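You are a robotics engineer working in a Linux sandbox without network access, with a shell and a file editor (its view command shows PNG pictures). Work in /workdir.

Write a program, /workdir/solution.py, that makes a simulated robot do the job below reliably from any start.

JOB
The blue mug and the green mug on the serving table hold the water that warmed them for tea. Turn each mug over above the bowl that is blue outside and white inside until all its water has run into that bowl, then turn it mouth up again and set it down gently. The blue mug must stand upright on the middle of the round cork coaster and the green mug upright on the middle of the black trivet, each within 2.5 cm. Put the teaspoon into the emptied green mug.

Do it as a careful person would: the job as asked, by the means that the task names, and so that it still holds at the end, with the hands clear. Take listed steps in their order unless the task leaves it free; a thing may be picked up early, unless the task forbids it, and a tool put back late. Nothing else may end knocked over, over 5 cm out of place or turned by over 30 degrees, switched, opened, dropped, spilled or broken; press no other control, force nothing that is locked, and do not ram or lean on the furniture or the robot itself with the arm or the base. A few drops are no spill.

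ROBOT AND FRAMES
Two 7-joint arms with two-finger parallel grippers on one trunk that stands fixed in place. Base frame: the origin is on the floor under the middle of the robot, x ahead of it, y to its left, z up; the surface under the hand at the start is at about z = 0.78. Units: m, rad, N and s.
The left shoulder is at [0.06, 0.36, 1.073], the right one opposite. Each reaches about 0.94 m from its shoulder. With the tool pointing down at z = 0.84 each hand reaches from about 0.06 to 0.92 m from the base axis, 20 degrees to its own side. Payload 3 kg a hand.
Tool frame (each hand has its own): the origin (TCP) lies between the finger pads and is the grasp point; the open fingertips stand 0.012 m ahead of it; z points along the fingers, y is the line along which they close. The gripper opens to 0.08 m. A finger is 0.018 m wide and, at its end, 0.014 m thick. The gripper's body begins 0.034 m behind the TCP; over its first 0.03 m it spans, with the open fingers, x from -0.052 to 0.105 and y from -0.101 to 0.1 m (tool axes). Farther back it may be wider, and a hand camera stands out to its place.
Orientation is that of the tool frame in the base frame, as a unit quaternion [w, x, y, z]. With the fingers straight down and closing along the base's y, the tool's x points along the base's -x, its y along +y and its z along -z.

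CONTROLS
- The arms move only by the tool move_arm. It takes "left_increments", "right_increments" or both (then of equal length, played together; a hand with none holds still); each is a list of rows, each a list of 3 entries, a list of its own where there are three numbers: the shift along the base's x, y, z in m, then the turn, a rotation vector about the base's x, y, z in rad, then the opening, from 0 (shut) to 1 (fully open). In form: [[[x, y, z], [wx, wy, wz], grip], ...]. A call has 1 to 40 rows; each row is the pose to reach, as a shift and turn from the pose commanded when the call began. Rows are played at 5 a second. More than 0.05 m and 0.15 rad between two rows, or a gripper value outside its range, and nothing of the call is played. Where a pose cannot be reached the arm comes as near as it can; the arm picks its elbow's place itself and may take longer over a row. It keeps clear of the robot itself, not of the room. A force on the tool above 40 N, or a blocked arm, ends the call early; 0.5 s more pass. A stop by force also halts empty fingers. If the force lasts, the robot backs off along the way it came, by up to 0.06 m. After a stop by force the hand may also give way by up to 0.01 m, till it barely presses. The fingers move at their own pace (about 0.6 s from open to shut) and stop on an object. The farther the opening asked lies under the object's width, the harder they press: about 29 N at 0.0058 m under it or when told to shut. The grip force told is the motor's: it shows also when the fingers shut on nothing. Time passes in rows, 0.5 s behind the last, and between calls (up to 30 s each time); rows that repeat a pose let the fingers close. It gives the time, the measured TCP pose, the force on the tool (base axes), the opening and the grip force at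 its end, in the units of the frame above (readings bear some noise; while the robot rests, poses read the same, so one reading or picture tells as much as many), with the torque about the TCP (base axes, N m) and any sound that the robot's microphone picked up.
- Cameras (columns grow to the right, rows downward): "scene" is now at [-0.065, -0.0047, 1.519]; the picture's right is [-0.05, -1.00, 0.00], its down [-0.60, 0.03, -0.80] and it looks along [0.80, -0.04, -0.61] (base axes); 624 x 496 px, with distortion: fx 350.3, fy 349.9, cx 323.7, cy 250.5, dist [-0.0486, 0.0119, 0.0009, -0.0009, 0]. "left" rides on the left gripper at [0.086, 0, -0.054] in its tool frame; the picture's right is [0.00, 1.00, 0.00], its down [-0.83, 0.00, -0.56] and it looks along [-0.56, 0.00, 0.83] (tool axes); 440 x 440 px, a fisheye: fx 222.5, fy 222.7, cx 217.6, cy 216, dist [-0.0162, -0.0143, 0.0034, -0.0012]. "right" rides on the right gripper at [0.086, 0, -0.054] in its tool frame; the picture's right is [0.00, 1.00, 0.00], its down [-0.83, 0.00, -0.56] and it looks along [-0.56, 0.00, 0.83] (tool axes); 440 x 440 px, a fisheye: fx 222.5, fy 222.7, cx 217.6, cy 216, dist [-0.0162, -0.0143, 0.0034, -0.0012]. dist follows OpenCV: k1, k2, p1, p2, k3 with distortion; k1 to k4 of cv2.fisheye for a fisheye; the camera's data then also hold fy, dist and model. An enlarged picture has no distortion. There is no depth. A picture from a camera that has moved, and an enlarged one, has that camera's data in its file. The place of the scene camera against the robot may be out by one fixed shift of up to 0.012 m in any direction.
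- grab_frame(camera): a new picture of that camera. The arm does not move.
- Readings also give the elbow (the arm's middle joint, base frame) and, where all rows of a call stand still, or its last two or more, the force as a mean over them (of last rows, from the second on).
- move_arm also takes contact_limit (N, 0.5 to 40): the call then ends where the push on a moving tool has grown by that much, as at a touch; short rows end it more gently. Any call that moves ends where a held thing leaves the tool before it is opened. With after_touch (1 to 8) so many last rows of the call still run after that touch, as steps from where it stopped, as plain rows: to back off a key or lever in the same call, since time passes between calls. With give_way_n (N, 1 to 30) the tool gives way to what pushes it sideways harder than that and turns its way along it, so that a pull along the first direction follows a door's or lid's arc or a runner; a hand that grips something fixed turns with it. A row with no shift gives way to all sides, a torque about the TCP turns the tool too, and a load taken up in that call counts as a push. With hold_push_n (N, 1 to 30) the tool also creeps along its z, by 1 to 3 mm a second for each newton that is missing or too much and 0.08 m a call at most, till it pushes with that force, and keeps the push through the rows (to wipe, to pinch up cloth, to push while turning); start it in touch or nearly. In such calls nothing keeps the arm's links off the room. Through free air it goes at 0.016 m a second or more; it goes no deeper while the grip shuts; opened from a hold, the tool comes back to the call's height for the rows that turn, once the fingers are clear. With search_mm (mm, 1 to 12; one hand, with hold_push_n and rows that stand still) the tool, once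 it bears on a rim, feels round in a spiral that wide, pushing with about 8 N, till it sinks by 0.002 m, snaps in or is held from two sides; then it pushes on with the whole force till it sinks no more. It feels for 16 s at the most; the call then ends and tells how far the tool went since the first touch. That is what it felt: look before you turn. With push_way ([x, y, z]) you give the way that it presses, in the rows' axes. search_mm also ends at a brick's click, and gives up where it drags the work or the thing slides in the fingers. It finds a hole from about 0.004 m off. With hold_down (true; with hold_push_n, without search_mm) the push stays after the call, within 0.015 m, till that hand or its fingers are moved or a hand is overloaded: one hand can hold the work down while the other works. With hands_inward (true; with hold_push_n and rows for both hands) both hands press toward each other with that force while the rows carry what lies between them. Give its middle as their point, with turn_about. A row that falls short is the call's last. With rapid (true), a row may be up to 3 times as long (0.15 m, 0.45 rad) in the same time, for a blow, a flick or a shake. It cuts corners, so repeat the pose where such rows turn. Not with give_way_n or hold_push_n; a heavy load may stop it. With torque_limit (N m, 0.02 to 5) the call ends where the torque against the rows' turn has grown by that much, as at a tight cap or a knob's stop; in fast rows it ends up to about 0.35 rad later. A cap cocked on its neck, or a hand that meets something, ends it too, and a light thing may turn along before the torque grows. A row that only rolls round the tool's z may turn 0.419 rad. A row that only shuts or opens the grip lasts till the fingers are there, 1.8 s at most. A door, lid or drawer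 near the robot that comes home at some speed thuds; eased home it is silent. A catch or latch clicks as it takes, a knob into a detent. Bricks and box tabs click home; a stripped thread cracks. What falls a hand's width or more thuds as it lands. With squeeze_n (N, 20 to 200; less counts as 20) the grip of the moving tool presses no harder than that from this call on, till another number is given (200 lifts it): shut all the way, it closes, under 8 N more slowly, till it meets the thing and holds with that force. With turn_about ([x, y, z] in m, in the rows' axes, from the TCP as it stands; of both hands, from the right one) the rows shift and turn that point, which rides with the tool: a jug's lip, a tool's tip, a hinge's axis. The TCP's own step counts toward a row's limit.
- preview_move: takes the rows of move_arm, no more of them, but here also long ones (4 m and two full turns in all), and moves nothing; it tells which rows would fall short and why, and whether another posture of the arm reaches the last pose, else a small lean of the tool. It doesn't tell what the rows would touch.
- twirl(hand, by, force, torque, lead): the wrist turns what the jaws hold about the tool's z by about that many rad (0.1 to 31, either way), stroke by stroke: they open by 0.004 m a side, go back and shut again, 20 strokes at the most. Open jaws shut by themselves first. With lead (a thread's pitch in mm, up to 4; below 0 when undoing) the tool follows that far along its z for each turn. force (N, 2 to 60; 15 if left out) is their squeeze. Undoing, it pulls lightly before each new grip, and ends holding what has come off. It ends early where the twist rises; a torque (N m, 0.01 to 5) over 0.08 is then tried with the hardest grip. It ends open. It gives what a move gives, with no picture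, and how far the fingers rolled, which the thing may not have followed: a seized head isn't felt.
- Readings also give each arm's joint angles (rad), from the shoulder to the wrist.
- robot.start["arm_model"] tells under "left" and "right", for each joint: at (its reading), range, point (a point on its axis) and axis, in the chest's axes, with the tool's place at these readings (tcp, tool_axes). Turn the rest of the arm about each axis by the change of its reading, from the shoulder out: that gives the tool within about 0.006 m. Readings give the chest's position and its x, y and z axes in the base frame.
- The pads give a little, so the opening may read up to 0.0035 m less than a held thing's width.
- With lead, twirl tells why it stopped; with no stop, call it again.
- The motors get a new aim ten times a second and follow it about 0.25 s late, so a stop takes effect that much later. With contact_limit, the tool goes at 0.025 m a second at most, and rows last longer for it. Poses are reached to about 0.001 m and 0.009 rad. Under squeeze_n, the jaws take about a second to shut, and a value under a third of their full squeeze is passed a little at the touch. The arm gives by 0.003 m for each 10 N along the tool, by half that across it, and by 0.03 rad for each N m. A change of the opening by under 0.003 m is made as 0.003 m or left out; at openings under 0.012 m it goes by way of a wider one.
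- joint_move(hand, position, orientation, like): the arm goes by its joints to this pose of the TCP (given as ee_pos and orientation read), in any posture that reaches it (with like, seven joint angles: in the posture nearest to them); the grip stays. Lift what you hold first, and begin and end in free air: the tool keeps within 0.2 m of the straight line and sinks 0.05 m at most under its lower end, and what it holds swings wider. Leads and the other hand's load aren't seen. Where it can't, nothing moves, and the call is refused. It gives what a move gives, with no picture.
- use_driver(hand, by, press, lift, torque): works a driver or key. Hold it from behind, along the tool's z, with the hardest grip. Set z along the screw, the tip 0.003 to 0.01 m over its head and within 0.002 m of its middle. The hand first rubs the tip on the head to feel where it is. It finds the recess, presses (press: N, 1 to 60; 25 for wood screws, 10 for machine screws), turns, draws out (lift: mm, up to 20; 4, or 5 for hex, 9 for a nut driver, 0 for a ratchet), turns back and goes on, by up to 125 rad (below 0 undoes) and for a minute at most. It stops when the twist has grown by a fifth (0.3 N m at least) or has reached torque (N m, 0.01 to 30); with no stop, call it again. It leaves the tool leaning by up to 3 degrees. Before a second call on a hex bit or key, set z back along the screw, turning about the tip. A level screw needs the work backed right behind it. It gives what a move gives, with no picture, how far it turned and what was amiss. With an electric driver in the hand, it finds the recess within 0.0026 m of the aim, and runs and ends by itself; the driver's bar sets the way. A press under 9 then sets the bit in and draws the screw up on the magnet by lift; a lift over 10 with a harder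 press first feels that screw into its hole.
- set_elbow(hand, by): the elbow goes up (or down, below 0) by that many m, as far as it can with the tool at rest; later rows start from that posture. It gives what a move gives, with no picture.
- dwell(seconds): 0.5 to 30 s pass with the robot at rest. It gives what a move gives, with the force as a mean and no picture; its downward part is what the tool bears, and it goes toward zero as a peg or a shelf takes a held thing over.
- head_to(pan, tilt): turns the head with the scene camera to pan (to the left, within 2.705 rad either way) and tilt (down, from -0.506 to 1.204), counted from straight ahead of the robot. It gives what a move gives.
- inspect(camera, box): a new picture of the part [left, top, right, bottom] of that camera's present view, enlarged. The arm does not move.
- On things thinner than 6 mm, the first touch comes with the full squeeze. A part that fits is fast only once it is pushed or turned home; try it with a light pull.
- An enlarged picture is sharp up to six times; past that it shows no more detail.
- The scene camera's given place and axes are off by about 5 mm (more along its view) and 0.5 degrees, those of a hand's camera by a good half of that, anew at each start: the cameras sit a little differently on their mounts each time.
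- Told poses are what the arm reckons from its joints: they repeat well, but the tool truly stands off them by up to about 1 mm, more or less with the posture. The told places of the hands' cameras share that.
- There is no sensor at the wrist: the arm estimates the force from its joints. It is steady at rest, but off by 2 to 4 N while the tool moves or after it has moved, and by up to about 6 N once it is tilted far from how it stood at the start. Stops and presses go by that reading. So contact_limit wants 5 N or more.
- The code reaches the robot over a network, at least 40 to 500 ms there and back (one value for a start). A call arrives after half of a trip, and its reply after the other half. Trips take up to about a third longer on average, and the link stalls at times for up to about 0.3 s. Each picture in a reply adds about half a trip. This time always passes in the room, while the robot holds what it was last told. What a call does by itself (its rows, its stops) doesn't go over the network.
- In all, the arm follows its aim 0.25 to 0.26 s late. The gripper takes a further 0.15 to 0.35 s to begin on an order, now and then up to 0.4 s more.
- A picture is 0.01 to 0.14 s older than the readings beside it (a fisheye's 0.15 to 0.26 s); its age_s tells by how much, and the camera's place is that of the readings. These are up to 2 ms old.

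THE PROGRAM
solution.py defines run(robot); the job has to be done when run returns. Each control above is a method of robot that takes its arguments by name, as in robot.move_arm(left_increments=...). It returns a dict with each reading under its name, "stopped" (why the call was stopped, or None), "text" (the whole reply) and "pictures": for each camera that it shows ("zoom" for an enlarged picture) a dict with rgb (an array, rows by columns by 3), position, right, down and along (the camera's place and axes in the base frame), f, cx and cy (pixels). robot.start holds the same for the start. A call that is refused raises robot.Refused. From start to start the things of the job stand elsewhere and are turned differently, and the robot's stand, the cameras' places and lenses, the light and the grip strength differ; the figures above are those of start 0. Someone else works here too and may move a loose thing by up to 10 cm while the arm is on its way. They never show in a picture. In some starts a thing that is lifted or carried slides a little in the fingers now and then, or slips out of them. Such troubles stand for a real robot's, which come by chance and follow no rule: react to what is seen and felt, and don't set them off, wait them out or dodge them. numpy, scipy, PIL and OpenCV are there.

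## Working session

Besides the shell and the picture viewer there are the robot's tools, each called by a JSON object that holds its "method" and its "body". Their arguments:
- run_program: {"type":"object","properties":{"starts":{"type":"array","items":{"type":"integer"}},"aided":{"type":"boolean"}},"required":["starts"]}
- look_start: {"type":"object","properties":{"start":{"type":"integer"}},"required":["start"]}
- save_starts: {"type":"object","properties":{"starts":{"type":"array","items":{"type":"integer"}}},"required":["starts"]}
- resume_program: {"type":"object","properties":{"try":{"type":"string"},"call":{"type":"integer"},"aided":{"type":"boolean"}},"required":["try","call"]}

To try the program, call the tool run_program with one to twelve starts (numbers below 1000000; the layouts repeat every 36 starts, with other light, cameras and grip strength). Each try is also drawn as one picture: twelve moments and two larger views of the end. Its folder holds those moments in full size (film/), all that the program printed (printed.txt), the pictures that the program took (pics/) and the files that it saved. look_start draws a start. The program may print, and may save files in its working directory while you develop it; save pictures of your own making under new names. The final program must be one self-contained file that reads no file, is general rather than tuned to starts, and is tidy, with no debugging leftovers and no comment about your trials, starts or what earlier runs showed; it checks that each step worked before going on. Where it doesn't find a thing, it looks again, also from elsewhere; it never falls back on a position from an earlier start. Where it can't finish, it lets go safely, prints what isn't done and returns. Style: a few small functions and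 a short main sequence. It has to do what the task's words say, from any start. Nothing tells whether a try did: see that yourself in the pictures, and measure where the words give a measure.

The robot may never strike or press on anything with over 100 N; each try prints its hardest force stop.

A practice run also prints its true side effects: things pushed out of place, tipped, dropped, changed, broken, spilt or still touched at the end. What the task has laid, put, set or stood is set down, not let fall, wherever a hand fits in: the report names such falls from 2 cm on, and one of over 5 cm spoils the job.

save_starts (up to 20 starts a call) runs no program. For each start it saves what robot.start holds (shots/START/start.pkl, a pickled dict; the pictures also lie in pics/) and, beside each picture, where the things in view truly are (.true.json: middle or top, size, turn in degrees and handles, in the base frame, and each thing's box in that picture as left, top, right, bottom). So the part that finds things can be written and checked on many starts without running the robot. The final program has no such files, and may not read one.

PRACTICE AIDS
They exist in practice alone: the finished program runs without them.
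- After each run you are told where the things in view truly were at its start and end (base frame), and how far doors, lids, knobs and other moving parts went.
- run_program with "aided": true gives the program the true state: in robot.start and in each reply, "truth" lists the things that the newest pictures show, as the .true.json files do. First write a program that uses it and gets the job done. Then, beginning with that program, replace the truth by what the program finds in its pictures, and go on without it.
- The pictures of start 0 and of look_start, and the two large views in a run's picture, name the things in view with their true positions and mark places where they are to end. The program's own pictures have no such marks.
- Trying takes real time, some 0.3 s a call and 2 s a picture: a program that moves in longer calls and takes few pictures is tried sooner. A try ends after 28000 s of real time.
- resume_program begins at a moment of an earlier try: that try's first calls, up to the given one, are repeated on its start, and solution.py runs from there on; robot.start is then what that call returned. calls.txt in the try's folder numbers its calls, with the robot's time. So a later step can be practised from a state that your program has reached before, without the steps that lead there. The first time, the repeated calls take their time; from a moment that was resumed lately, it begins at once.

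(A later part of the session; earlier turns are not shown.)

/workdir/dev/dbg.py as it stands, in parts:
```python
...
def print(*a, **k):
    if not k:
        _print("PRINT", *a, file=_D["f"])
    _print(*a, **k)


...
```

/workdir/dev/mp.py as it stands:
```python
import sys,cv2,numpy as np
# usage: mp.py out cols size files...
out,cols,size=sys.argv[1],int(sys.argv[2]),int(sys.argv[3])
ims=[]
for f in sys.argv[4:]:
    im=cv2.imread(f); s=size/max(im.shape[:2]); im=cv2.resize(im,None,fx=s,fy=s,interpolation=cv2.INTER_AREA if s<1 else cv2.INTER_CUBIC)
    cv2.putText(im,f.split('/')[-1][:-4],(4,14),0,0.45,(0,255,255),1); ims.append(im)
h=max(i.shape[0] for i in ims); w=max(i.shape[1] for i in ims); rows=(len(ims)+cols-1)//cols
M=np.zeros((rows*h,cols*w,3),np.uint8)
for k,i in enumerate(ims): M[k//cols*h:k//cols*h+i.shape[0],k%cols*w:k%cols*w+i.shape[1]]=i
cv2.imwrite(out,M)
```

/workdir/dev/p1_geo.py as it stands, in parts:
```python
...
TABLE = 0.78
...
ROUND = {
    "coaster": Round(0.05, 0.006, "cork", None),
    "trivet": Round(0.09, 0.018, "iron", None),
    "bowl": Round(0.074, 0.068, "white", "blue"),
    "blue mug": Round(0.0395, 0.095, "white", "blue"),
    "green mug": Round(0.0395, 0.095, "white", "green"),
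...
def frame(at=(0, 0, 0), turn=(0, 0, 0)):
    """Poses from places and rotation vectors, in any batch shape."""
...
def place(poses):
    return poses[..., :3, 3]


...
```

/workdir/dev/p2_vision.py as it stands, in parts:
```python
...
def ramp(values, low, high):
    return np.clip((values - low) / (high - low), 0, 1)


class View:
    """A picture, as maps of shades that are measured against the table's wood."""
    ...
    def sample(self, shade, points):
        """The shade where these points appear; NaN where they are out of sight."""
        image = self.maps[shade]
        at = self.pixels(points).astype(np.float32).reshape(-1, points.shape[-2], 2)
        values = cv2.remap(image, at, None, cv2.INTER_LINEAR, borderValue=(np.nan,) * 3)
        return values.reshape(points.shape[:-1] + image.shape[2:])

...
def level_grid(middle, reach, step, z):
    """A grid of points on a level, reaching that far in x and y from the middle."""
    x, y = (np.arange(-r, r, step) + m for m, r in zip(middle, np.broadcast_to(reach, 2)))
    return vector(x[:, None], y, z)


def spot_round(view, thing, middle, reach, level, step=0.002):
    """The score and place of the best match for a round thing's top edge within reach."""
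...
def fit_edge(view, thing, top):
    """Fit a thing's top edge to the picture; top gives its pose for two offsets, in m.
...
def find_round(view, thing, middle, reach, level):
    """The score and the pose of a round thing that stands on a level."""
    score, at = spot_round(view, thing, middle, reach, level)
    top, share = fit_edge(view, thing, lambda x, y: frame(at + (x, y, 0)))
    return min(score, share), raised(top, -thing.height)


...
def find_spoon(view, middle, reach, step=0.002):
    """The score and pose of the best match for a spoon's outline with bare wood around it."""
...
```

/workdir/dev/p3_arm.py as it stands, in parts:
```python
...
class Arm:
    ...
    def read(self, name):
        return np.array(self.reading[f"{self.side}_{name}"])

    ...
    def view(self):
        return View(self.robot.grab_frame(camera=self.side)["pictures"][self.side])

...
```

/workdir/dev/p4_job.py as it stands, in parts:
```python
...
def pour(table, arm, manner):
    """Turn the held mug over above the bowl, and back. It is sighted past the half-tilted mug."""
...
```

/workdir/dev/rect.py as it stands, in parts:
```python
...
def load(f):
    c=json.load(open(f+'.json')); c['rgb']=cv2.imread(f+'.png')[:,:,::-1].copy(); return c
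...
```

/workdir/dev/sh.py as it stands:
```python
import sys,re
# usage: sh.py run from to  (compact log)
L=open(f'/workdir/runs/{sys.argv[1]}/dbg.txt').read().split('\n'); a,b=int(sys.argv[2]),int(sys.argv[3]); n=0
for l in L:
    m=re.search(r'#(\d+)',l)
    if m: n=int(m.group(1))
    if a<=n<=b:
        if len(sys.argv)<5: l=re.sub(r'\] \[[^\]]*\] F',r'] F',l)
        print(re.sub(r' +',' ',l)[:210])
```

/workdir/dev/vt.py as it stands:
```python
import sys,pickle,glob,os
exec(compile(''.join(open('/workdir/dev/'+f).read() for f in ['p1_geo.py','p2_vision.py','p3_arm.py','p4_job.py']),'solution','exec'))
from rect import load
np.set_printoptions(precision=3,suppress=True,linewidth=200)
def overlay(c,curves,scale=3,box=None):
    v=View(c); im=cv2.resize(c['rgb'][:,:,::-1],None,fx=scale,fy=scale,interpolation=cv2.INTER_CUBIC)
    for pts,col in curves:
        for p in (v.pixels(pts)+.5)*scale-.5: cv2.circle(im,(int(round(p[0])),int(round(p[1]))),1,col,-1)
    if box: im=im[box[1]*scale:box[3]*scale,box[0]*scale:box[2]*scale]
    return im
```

```bash
cd /workdir
python3 dev/sh.py 012_start1 84 93; python3 dev/sh.py 012_start2 84 93 | grep -v move_; grep "SURVEY" runs/012_start[12]/dbg.txt | cut -c1-120 | awk 'NR%9<4'; grep "find coaster\|find trivet" runs/012_start{1,2,24}/dbg.txt | cut -c1-110 | awk '!s[$1 $4 $5]++' | grep -v "1\.0[0-9]* " | head -40
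```

```text
 #84 196s joint r 0 [ 0.699 -0.086 1.08 ] F [ 1.4 0.3 -0.6] op 0.0439 0.0 
 #85 198s move_ r 8 [ 0.719 -0.086 0.922] F [ 0.9 0.3 -0.3] op 0.0439 0.0 
 #86 find teaspoon 0.94 [ 0.652 -0.104 0.78 ] h -168 err [-4. -2. -7.] yaw -170.0 tilt 0 z [0.78, 0.794]
 look teaspoon off 4.0 heading -168.0
 #87 201s move_ r 7 [ 0.706 -0.093 0.843] F [ 1.7 -0.5 -0.3] op 0.0439 0.0 
 #88 find teaspoon 0.82 [ 0.654 -0.106 0.78 ] h -168 err [-2. -4. -7.] yaw -170.0 tilt 0 z [0.78, 0.794]
 look teaspoon off 2.8 heading -168.0
 #89 203s move_ r 5 [ 0.702 -0.096 0.803] F [0.3 0.1 0.1] op 0.0439 0.0 
 #90 find teaspoon 0.67 [ 0.662 -0.104 0.78 ] h -168 err [ 6. -2. -7.] yaw -170.0 tilt 0 z [0.78, 0.794]
 look teaspoon off 8.2 heading -168.0
PRINT Trying to put the teaspoon into the green mug: the teaspoon is not where the hand was going.
 #91 205s move_ r 4 [ 0.702 -0.095 0.803] F [0.2 0.2 0. ] op 0.0439 0.1 
 #92 207s move_ r 7 [ 0.711 -0.094 0.862] F [ 0.2 0.2 -0.7] op 0.0439 0.0 
 #93 210s move_ r 10 [ 0.699 -0.093 1.08 ] F [ 1.3 0. -1.1] op 0.0439 0.1 
 #84 197s joint r 0 [ 0.651 -0.068 1.08 ] F [ 1.3 -1.8 -0.7] op 0.0438 0.2 
 #86 find teaspoon 0.89 [ 0.648 -0.154 0.78 ] h -100 err [-1. -2. -7.] yaw -100.0 tilt 0 z [0.78, 0.794]
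 look teaspoon off 11.6 heading -100.0
 #88 find teaspoon 0.38 [ 0.594 -0.022 0.78 ] h -56 err [-55. 130. -7.] yaw -100.0 tilt 0 z [0.78, 0.794]
 look teaspoon off 142.6 heading -56.0
PRINT Trying to put the teaspoon into the green mug: the teaspoon is not where the hand was going.
 #92 213s joint r 0 [ 0.6 -0.6 1.081] F [-1.6 -2.5 2.9] op 0.0438 0.1 
runs/012_start1/dbg.txt:SURVEY unseen set() ['blue mug 165', 'green mug 352']
runs/012_start1/dbg.txt:SURVEY unseen set() ['blue mug 2', 'green mug 352']
runs/012_start1/dbg.txt:SURVEY unseen set() ['blue mug 2', 'green mug 12']
runs/012_start1/dbg.txt:SURVEY unseen set() ['blue mug 2', 'green mug 12']
runs/012_start2/dbg.txt:SURVEY unseen set() ['blue mug 153', 'green mug 251']
runs/012_start2/dbg.txt:SURVEY unseen set() ['blue mug 8', 'green mug 251']
runs/012_start2/dbg.txt:SURVEY unseen set() ['blue mug 8', 'green mug 16']
runs/012_start2/dbg.txt:SURVEY unseen set() ['blue mug 8', 'green mug 16']
runs/012_start1/dbg.txt: #7 find coaster 0.92 [0.664 0.145 0.78 ] h 0 
runs/012_start1/dbg.txt: #33 find coaster 0.46 [0.661 0.142 0.78 ] h 0 err [-2.6  1.3 -3. ] yaw -94.0 tilt 0 z
runs/012_start1/dbg.txt: #46 find coaster 0.38 [0.59  0.075 0.78 ] h 0 
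runs/012_start1/dbg.txt: #46 find coaster 0.44 [0.663 0.145 0.78 ] h 0 
runs/012_start1/dbg.txt: #83 find coaster 0.43 [0.663 0.145 0.78 ] h 0 
runs/012_start1/dbg.txt: #83 find coaster 0.32 [ 0.584 -0.421  0.78 ] h 0 
runs/012_start1/dbg.txt: #131 find coaster 0.31 [ 0.584 -0.421  0.78 ] h 0 
runs/012_start1/dbg.txt: #147 find coaster 0.39 [0.59  0.075 0.78 ] h 0 
runs/012_start1/dbg.txt: #179 find coaster 0.35 [0.59  0.075 0.78 ] h 0 
runs/012_start2/dbg.txt: #7 find coaster 0.94 [0.653 0.197 0.78 ] h 0 
runs/012_start2/dbg.txt: #7 find coaster 0.95 [0.652 0.197 0.78 ] h 0 
runs/012_start2/dbg.txt: #7 find coaster 0.36 [ 0.637 -0.393  0.78 ] h 0 
runs/012_start2/dbg.txt: #7 find trivet 0.66 [ 0.669 -0.532  0.78 ] h 0 err [ -7.4 -10.5  -9. ] yaw -176.0 til
runs/012_start2/dbg.txt: #30 find coaster 0.74 [0.662 0.201 0.78 ] h 0 err [ 2.1  3.2 -3. ] yaw 176.0 tilt 0 z
runs/012_start2/dbg.txt: #43 find coaster 0.40 [0.652 0.197 0.78 ] h 0 
runs/012_start2/dbg.txt: #43 find coaster 0.42 [0.651 0.196 0.78 ] h 0 
runs/012_start2/dbg.txt: #43 find coaster 0.35 [ 0.637 -0.394  0.78 ] h 0 
runs/012_start2/dbg.txt: #70 find trivet 0.54 [ 0.675 -0.519  0.78 ] h 0 err [-1.4  2.3 -9. ] yaw -176.0 tilt 
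runs/012_start2/dbg.txt: #83 find coaster 0.39 [0.652 0.197 0.78 ] h 0 
runs/012_start2/dbg.txt: #83 find coaster 0.41 [0.652 0.196 0.78 ] h 0 
runs/012_start2/dbg.txt: #83 find trivet 0.59 [ 0.664 -0.522  0.78 ] h 0 err [-12.   -0.6  -9. ] yaw -176.0 ti
runs/012_start2/dbg.txt: #111 find coaster 0.32 [ 0.639 -0.669  0.78 ] h 0 
runs/012_start2/dbg.txt: #153 find coaster 0.43 [0.652 0.197 0.78 ] h 0 
runs/012_start2/dbg.txt: #167 find coaster 0.31 [ 0.639 -0.67   0.78 ] h 0 
runs/012_start24/dbg.txt: #7 find coaster 0.92 [0.74  0.414 0.78 ] h 0 err [-9.3  7.6 -3. ] yaw -19.0 tilt 0 z
runs/012_start24/dbg.txt: #7 find coaster 0.31 [ 0.632 -0.204  0.78 ] h 0 err [-117.3 -610.1   -3. ] yaw -19.0
runs/012_start24/dbg.txt: #7 find trivet 0.40 [ 0.66  -0.331  0.78 ] h 0 err [-20.1  14.8  -9. ] yaw 107.0 til
runs/012_start24/dbg.txt: #7 find trivet 0.80 [ 0.667 -0.333  0.78 ] h 0 err [-12.6  13.3  -9. ] yaw 107.0 til
runs/012_start24/dbg.txt: #32 find coaster 0.52 [0.749 0.405 0.78 ] h 0 err [-0.4 -0.5 -3. ] yaw -19.0 tilt 0 
runs/012_start24/dbg.txt: #45 find coaster 0.33 [0.635 0.41  0.78 ] h 0 err [-113.6    3.8   -3. ] yaw -19.0 t
runs/012_start24/dbg.txt: #45 find trivet 0.42 [ 0.66  -0.331  0.78 ] h 0 err [-20.3  14.6  -9. ] yaw 107.0 ti
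runs/012_start24/dbg.txt: #45 find trivet 0.79 [ 0.667 -0.333  0.78 ] h 0 err [-12.6  13.2  -9. ] yaw 107.0 ti
runs/012_start24/dbg.txt: #56 find coaster 0.32 [0.635 0.409 0.78 ] h 0 err [-113.9    2.9   -3. ] yaw -19.0 t
runs/012_start24/dbg.txt: #56 find trivet 0.39 [ 0.66  -0.331  0.78 ] h 0 err [-20.   14.8  -9. ] yaw 107.0 ti
runs/012_start24/dbg.txt: #78 find trivet 0.78 [ 0.667 -0.333  0.78 ] h 0 err [-12.6  13.2  -9. ] yaw 107.0 ti
runs/012_start24/dbg.txt: #100 find trivet 0.44 [ 0.659 -0.331  0.78 ] h 0 err [-20.5  14.5  -9. ] yaw 107.0 t
runs/012_start24/dbg.txt: #149 find trivet 0.43 [ 0.659 -0.332  0.78 ] h 0 err [-21.  14.  -9.] yaw 107.0 tilt
runs/012_start24/dbg.txt: #193 find coaster 0.35 [0.635 0.409 0.78 ] h 0 err [-114.     2.6   -3. ] yaw -19.0 
```

```bash
cd /workdir; a=$(ls runs/012_start1/pics/*right.png | sed -n 12,14p); b=$(ls runs/012_start2/pics/*right.png | sed -n 11,12p); python3 dev/mp.py /tmp/a.png 4 380 $a $b runs/009_start0/pics/{119,121,124}_right.png; echo $a $b; grep plan runs/012_start[12]/dbg.txt | sed -n '8p;20,21p'
```

```text
runs/012_start1/pics/109_right.png runs/012_start1/pics/111_right.png runs/012_start1/pics/125_right.png runs/012_start2/pics/108_right.png runs/012_start2/pics/110_right.png
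runs/012_start1/dbg.txt: plan room 0.26 cost -0.02 [ 0.003 -0.047  1.415  0.973  1.688 -0.248]
runs/012_start2/dbg.txt: plan room 0.33 cost 0.01 [-0.047 -0.048  1.206 -0.475 -1.458  0.239]
runs/012_start2/dbg.txt: plan room 0.33 cost 0.02 [-0.014 -0.044  1.214 -0.263 -1.5    0.224]
```

View /tmp/a.png

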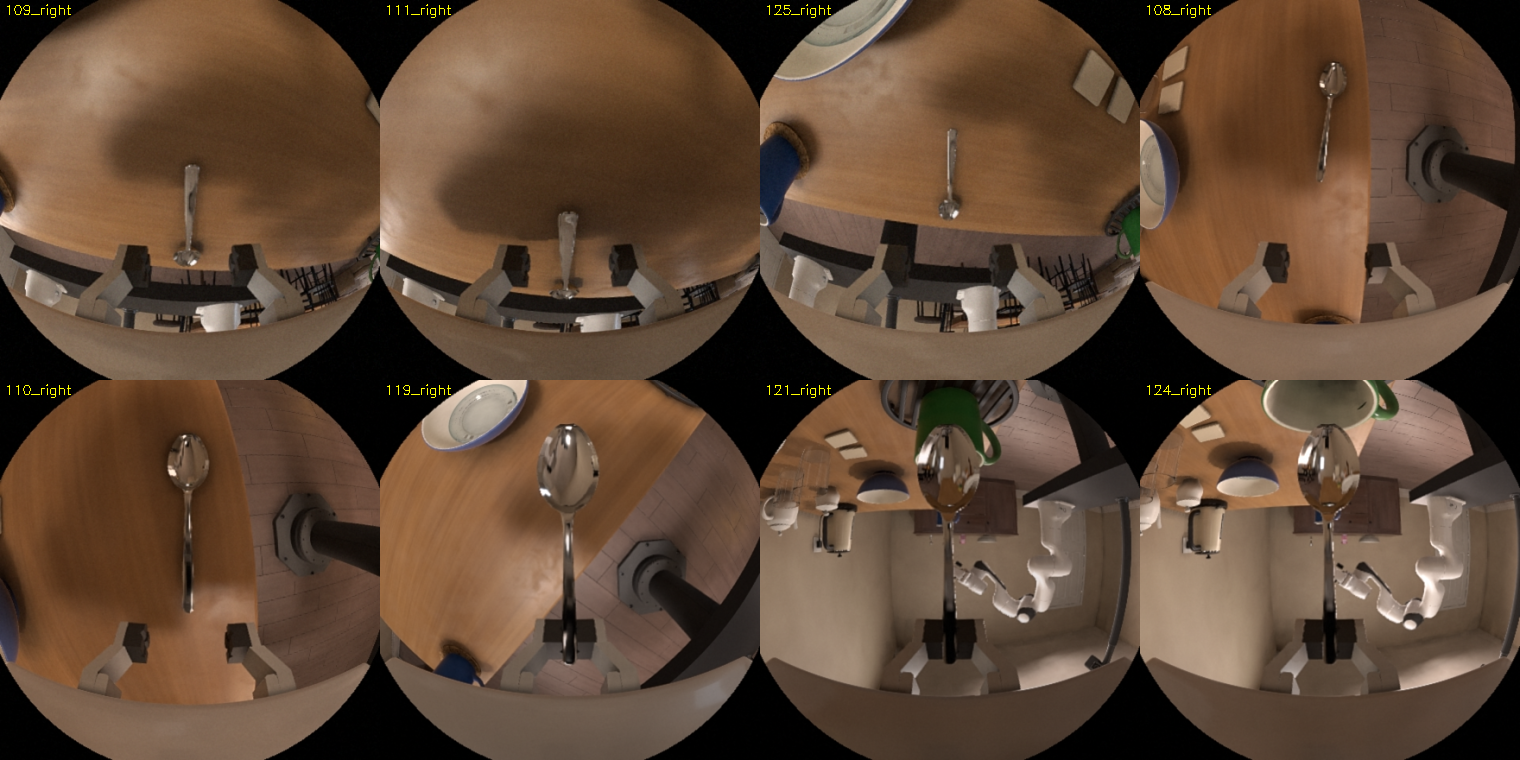

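```bash
cd /workdir/dev; cat rect.py | head -30; cat > t5.py <<'E'
exec(open('vt.py').read())
def maps(view,middle,reach=0.05,step=.002):
    grid = level_grid(middle, np.add(reach, 0.09), step, TABLE + 0.006)
    colour = view.sample("colour", grid)
    seen = np.isfinite(colour[..., 0])
    levels = np.clip(np.nan_to_num(colour) * 80 + 128, 0, 255).astype(np.uint8)
    change = (levels.astype(np.float32) - cv2.medianBlur(levels, 2 * round(0.03 / step) + 1)) / 80
    odd = ramp(np.hypot(change[..., 0] / 0.3, change[..., 2] / 0.8), 0.25, 0.8) * seen
    foreign = np.where(seen, np.maximum(odd, ramp(np.abs(colour[..., 0]), 0.2, 0.4)), 0.5)
    return [np.nan_to_num(x) for x in (colour[...,0]*.7+.5,colour[...,1]*1.4+.5,colour[...,2]*.4+.5,odd,foreign)]
rows=[]
for f,m in (('012_start2/pics/110_right',(.649,-.152)),('012_start2/pics/108_right',(.649,-.152)),('012_start1/pics/111_right',(.656,-.102))):
    v=View(load('../runs/'+f)); rows.append(np.hstack(maps(v,m))); print(find_spoon(v,m,.02)[0])
cv2.imwrite('/tmp/a.png',cv2.resize(np.clip(np.vstack(rows),0,1)*255,None,fx=2,fy=2))
E
python3 t5.py
```

```text
import json,cv2,numpy as np
def load(f):
    c=json.load(open(f+'.json')); c['rgb']=cv2.imread(f+'.png')[:,:,::-1].copy(); return c
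def proj(c,P):
    d=np.asarray(P,float)-np.array(c['position']); x,y,z=d@np.array(c['right']),d@np.array(c['down']),d@np.array(c['along'])
    return np.stack([c['cx']+c['f']*x/z,c['cy']+c.get('fy',c['f'])*y/z],-1)
if __name__=='__main__':
    c=load('../runs/003_start0/pics/004_zoom'); print({k:v for k,v in c.items() if k!='rgb'})
    res=0.0002
    X,Z=np.meshgrid(np.arange(0.841-0.1,0.841+0.05,res),np.arange(0.9,0.77,-res))
    uv=proj(c,np.stack([X,X*0+0.312,Z],-1)).astype(np.float32)
    im=cv2.remap(c['rgb'],uv[...,0],uv[...,1],cv2.INTER_CUBIC)
    for k in range(0,im.shape[1],50): cv2.line(im,(k,0),(k,im.shape[0]),(255,255,0),1); cv2.putText(im,str(int(k/5-100)),(k+2,12),0,.4,(255,255,255))
    for k in range(0,im.shape[0],50): cv2.line(im,(0,k),(im.shape[1],k),(255,255,0),1); cv2.putText(im,str(int(120-k/5)),(2,k-2),0,.4,(255,255,255))
    cv2.imwrite('v.png',im[:,:,::-1])
0.25057948
0.90041864
0.6694732[ WARN:0@1.459] global loadsave.cpp:1063 imwrite_ Unsupported depth image for selected encoder is fallbacked to CV_8U.
```

View /tmp/a.png

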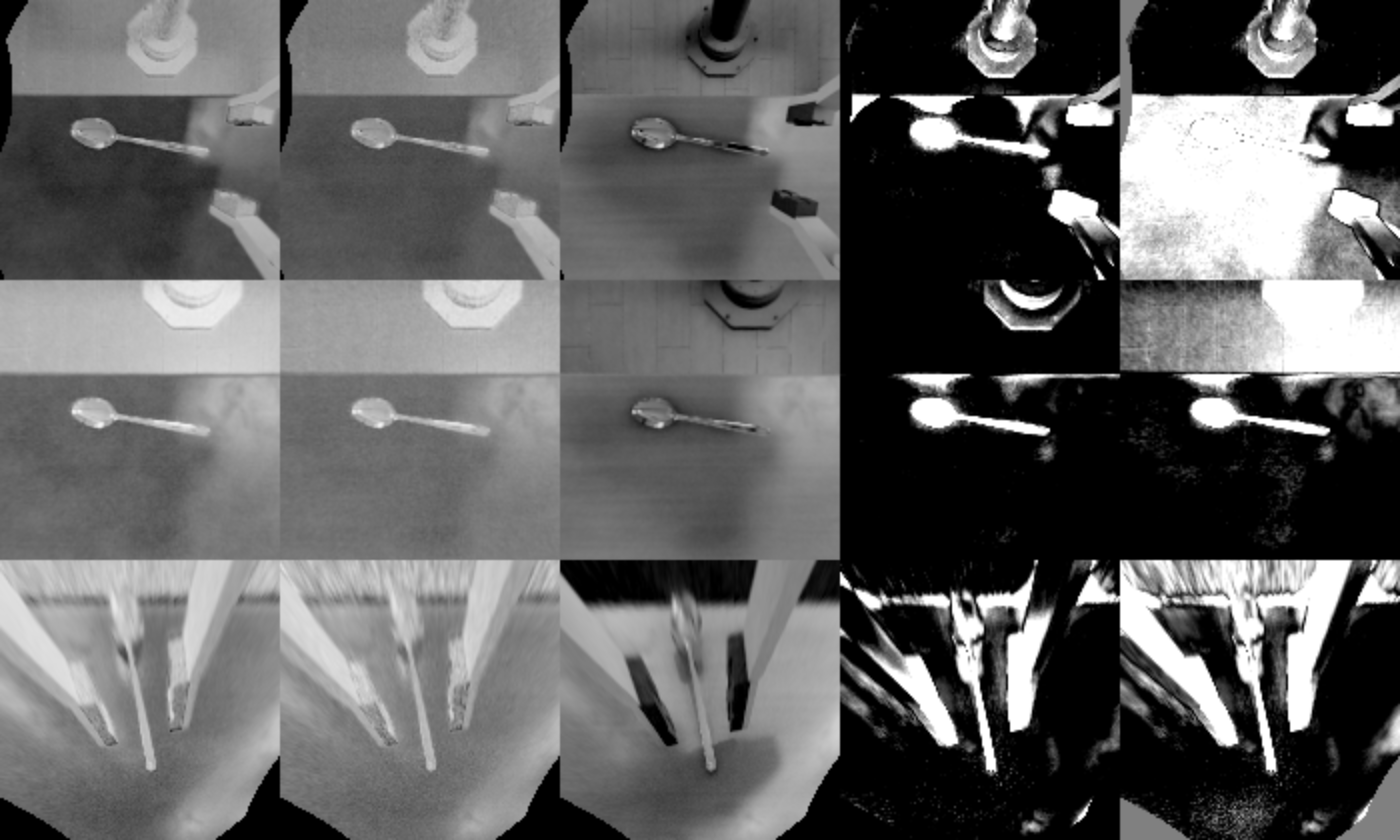

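```bash
cd /workdir/dev; cat > t5.py <<'E'
exec(open('vt.py').read())
rows=[]
for r,k,m in (('012_start24',3,(.74,.414)),('012_start1',4,(.664,.145)),('012_start2',3,(.652,.197))):
    f=sorted(glob.glob(f'../runs/{r}/pics/*zoom.png'))[k][:-4]; c=load(f); v=View(c)
    grid=level_grid(m,.13,.001,TABLE+.006)[::-1,::-1]
    col=np.nan_to_num(v.sample('colour',grid)); v.maps['rgb']=c['rgb'][:,:,::-1].astype(np.float32)/255
    g=lambda x:np.repeat(np.nan_to_num(x)[...,None],3,2)
    rows.append(np.hstack([np.nan_to_num(v.sample('rgb',grid))*1.3,g(col[...,0]+.5),g(col[...,1]*2+.5),g(col[...,2]*.7+.5),g((col[...,1]-.45*col[...,0])*3+.5)]))
cv2.imwrite('/tmp/a.png',(np.clip(np.vstack(rows),0,1)*255).astype(np.uint8))
E
python3 t5.py
```

```text
(no output)
```

View /tmp/a.png

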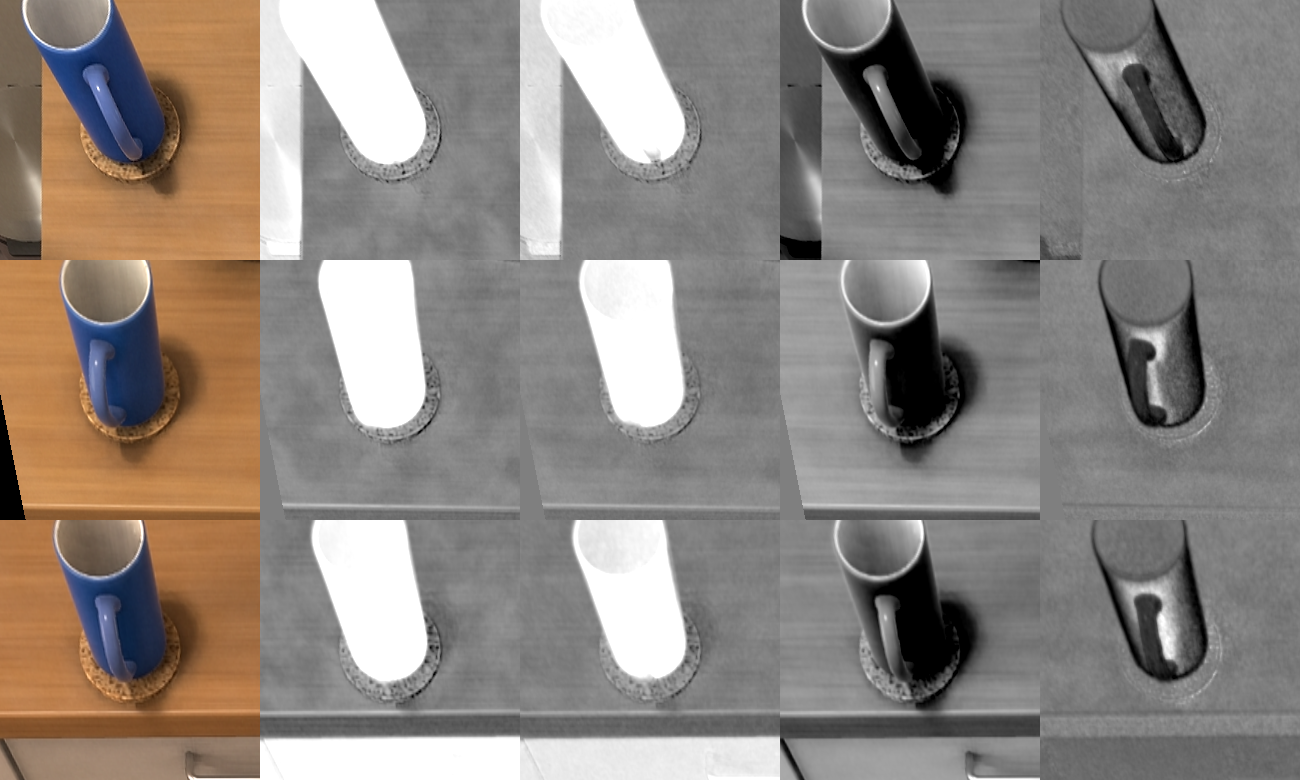

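```bash
cd /workdir/dev; cat > t5.py <<'E'
exec(open('vt.py').read())
for r,k,m,mug0 in (('012_start24',3,(.74,.414),(.965,.35)),('012_start1',4,(.664,.145),(.757,.277)),('012_start2',3,(.652,.197),(.8,.176))):
    fs=sorted(glob.glob(f'../runs/{r}/pics/*zoom.png'))
    for f,mm in ((fs[k],m),(fs[0],mug0)):
        v=View(load(f[:-4])); th=ROUND['coaster']
        s,at=spot_round(v,th,mm,.03,TABLE); top,share=fit_edge(v,th,lambda x,y:frame(at+(x,y,0)))
        print(r,f'{s:.2f} {share:.2f}',at,place(top),find_round(v,ROUND['blue mug'],mm,.03,TABLE+.006)[1][:2,3])
    v=View(load(fs[k+1 if k==4 else k+2][:-4]))
for r,k,m in (('012_start1',8,(.659,-.545)),('012_start2',8,(.67,-.53))):
    v=View(load(sorted(glob.glob(f'../runs/{r}/pics/*zoom.png'))[k][:-4])); v0=View(load(sorted(glob.glob(f'../runs/{r}/pics/*zoom.png'))[2][:-4]))
    print(r,[ (round(float(s),2),place(p)) for s,p in (find_round(v0,ROUND['trivet'],m,.03,TABLE),find_round(v,ROUND['trivet'],m,.03,TABLE),find_round(v,ROUND['green mug'],m,.03,TABLE+.018))])
E
python3 t5.py; cd ..; python3 dev/mp.py /tmp/a.png 2 624 $(ls runs/012_start1/pics/*zoom.png | sed -n 9p) $(ls runs/012_start2/pics/*zoom.png | sed -n 9p)
```

```text
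012_start24 0.33 0.67 [0.738 0.412 0.786] [0.74  0.413 0.786] [0.743 0.415]
012_start24 -0.01 0.00 [0.993 0.368 0.786] [0.993 0.368 0.786] [0.956 0.347]
012_start1 0.44 0.67 [0.662 0.147 0.786] [0.663 0.145 0.786] [0.664 0.147]
012_start1 -0.02 0.00 [0.777 0.305 0.786] [0.777 0.305 0.786] [0.755 0.275]
012_start2 0.40 0.68 [0.65  0.199 0.786] [0.652 0.197 0.786] [0.659 0.198]
012_start2 -0.02 0.00 [0.79  0.204 0.786] [0.79  0.204 0.786] [0.796 0.175]
012_start1 [(0.86, array([ 0.636, -0.536,  0.78 ])), (0.78, array([ 0.636, -0.536,  0.78 ])), (1.0, array([ 0.646, -0.541,  0.798]))]
012_start2 [(0.66, array([ 0.669, -0.532,  0.78 ])), (0.59, array([ 0.664, -0.522,  0.78 ])), (1.0, array([ 0.679, -0.527,  0.798]))]
```

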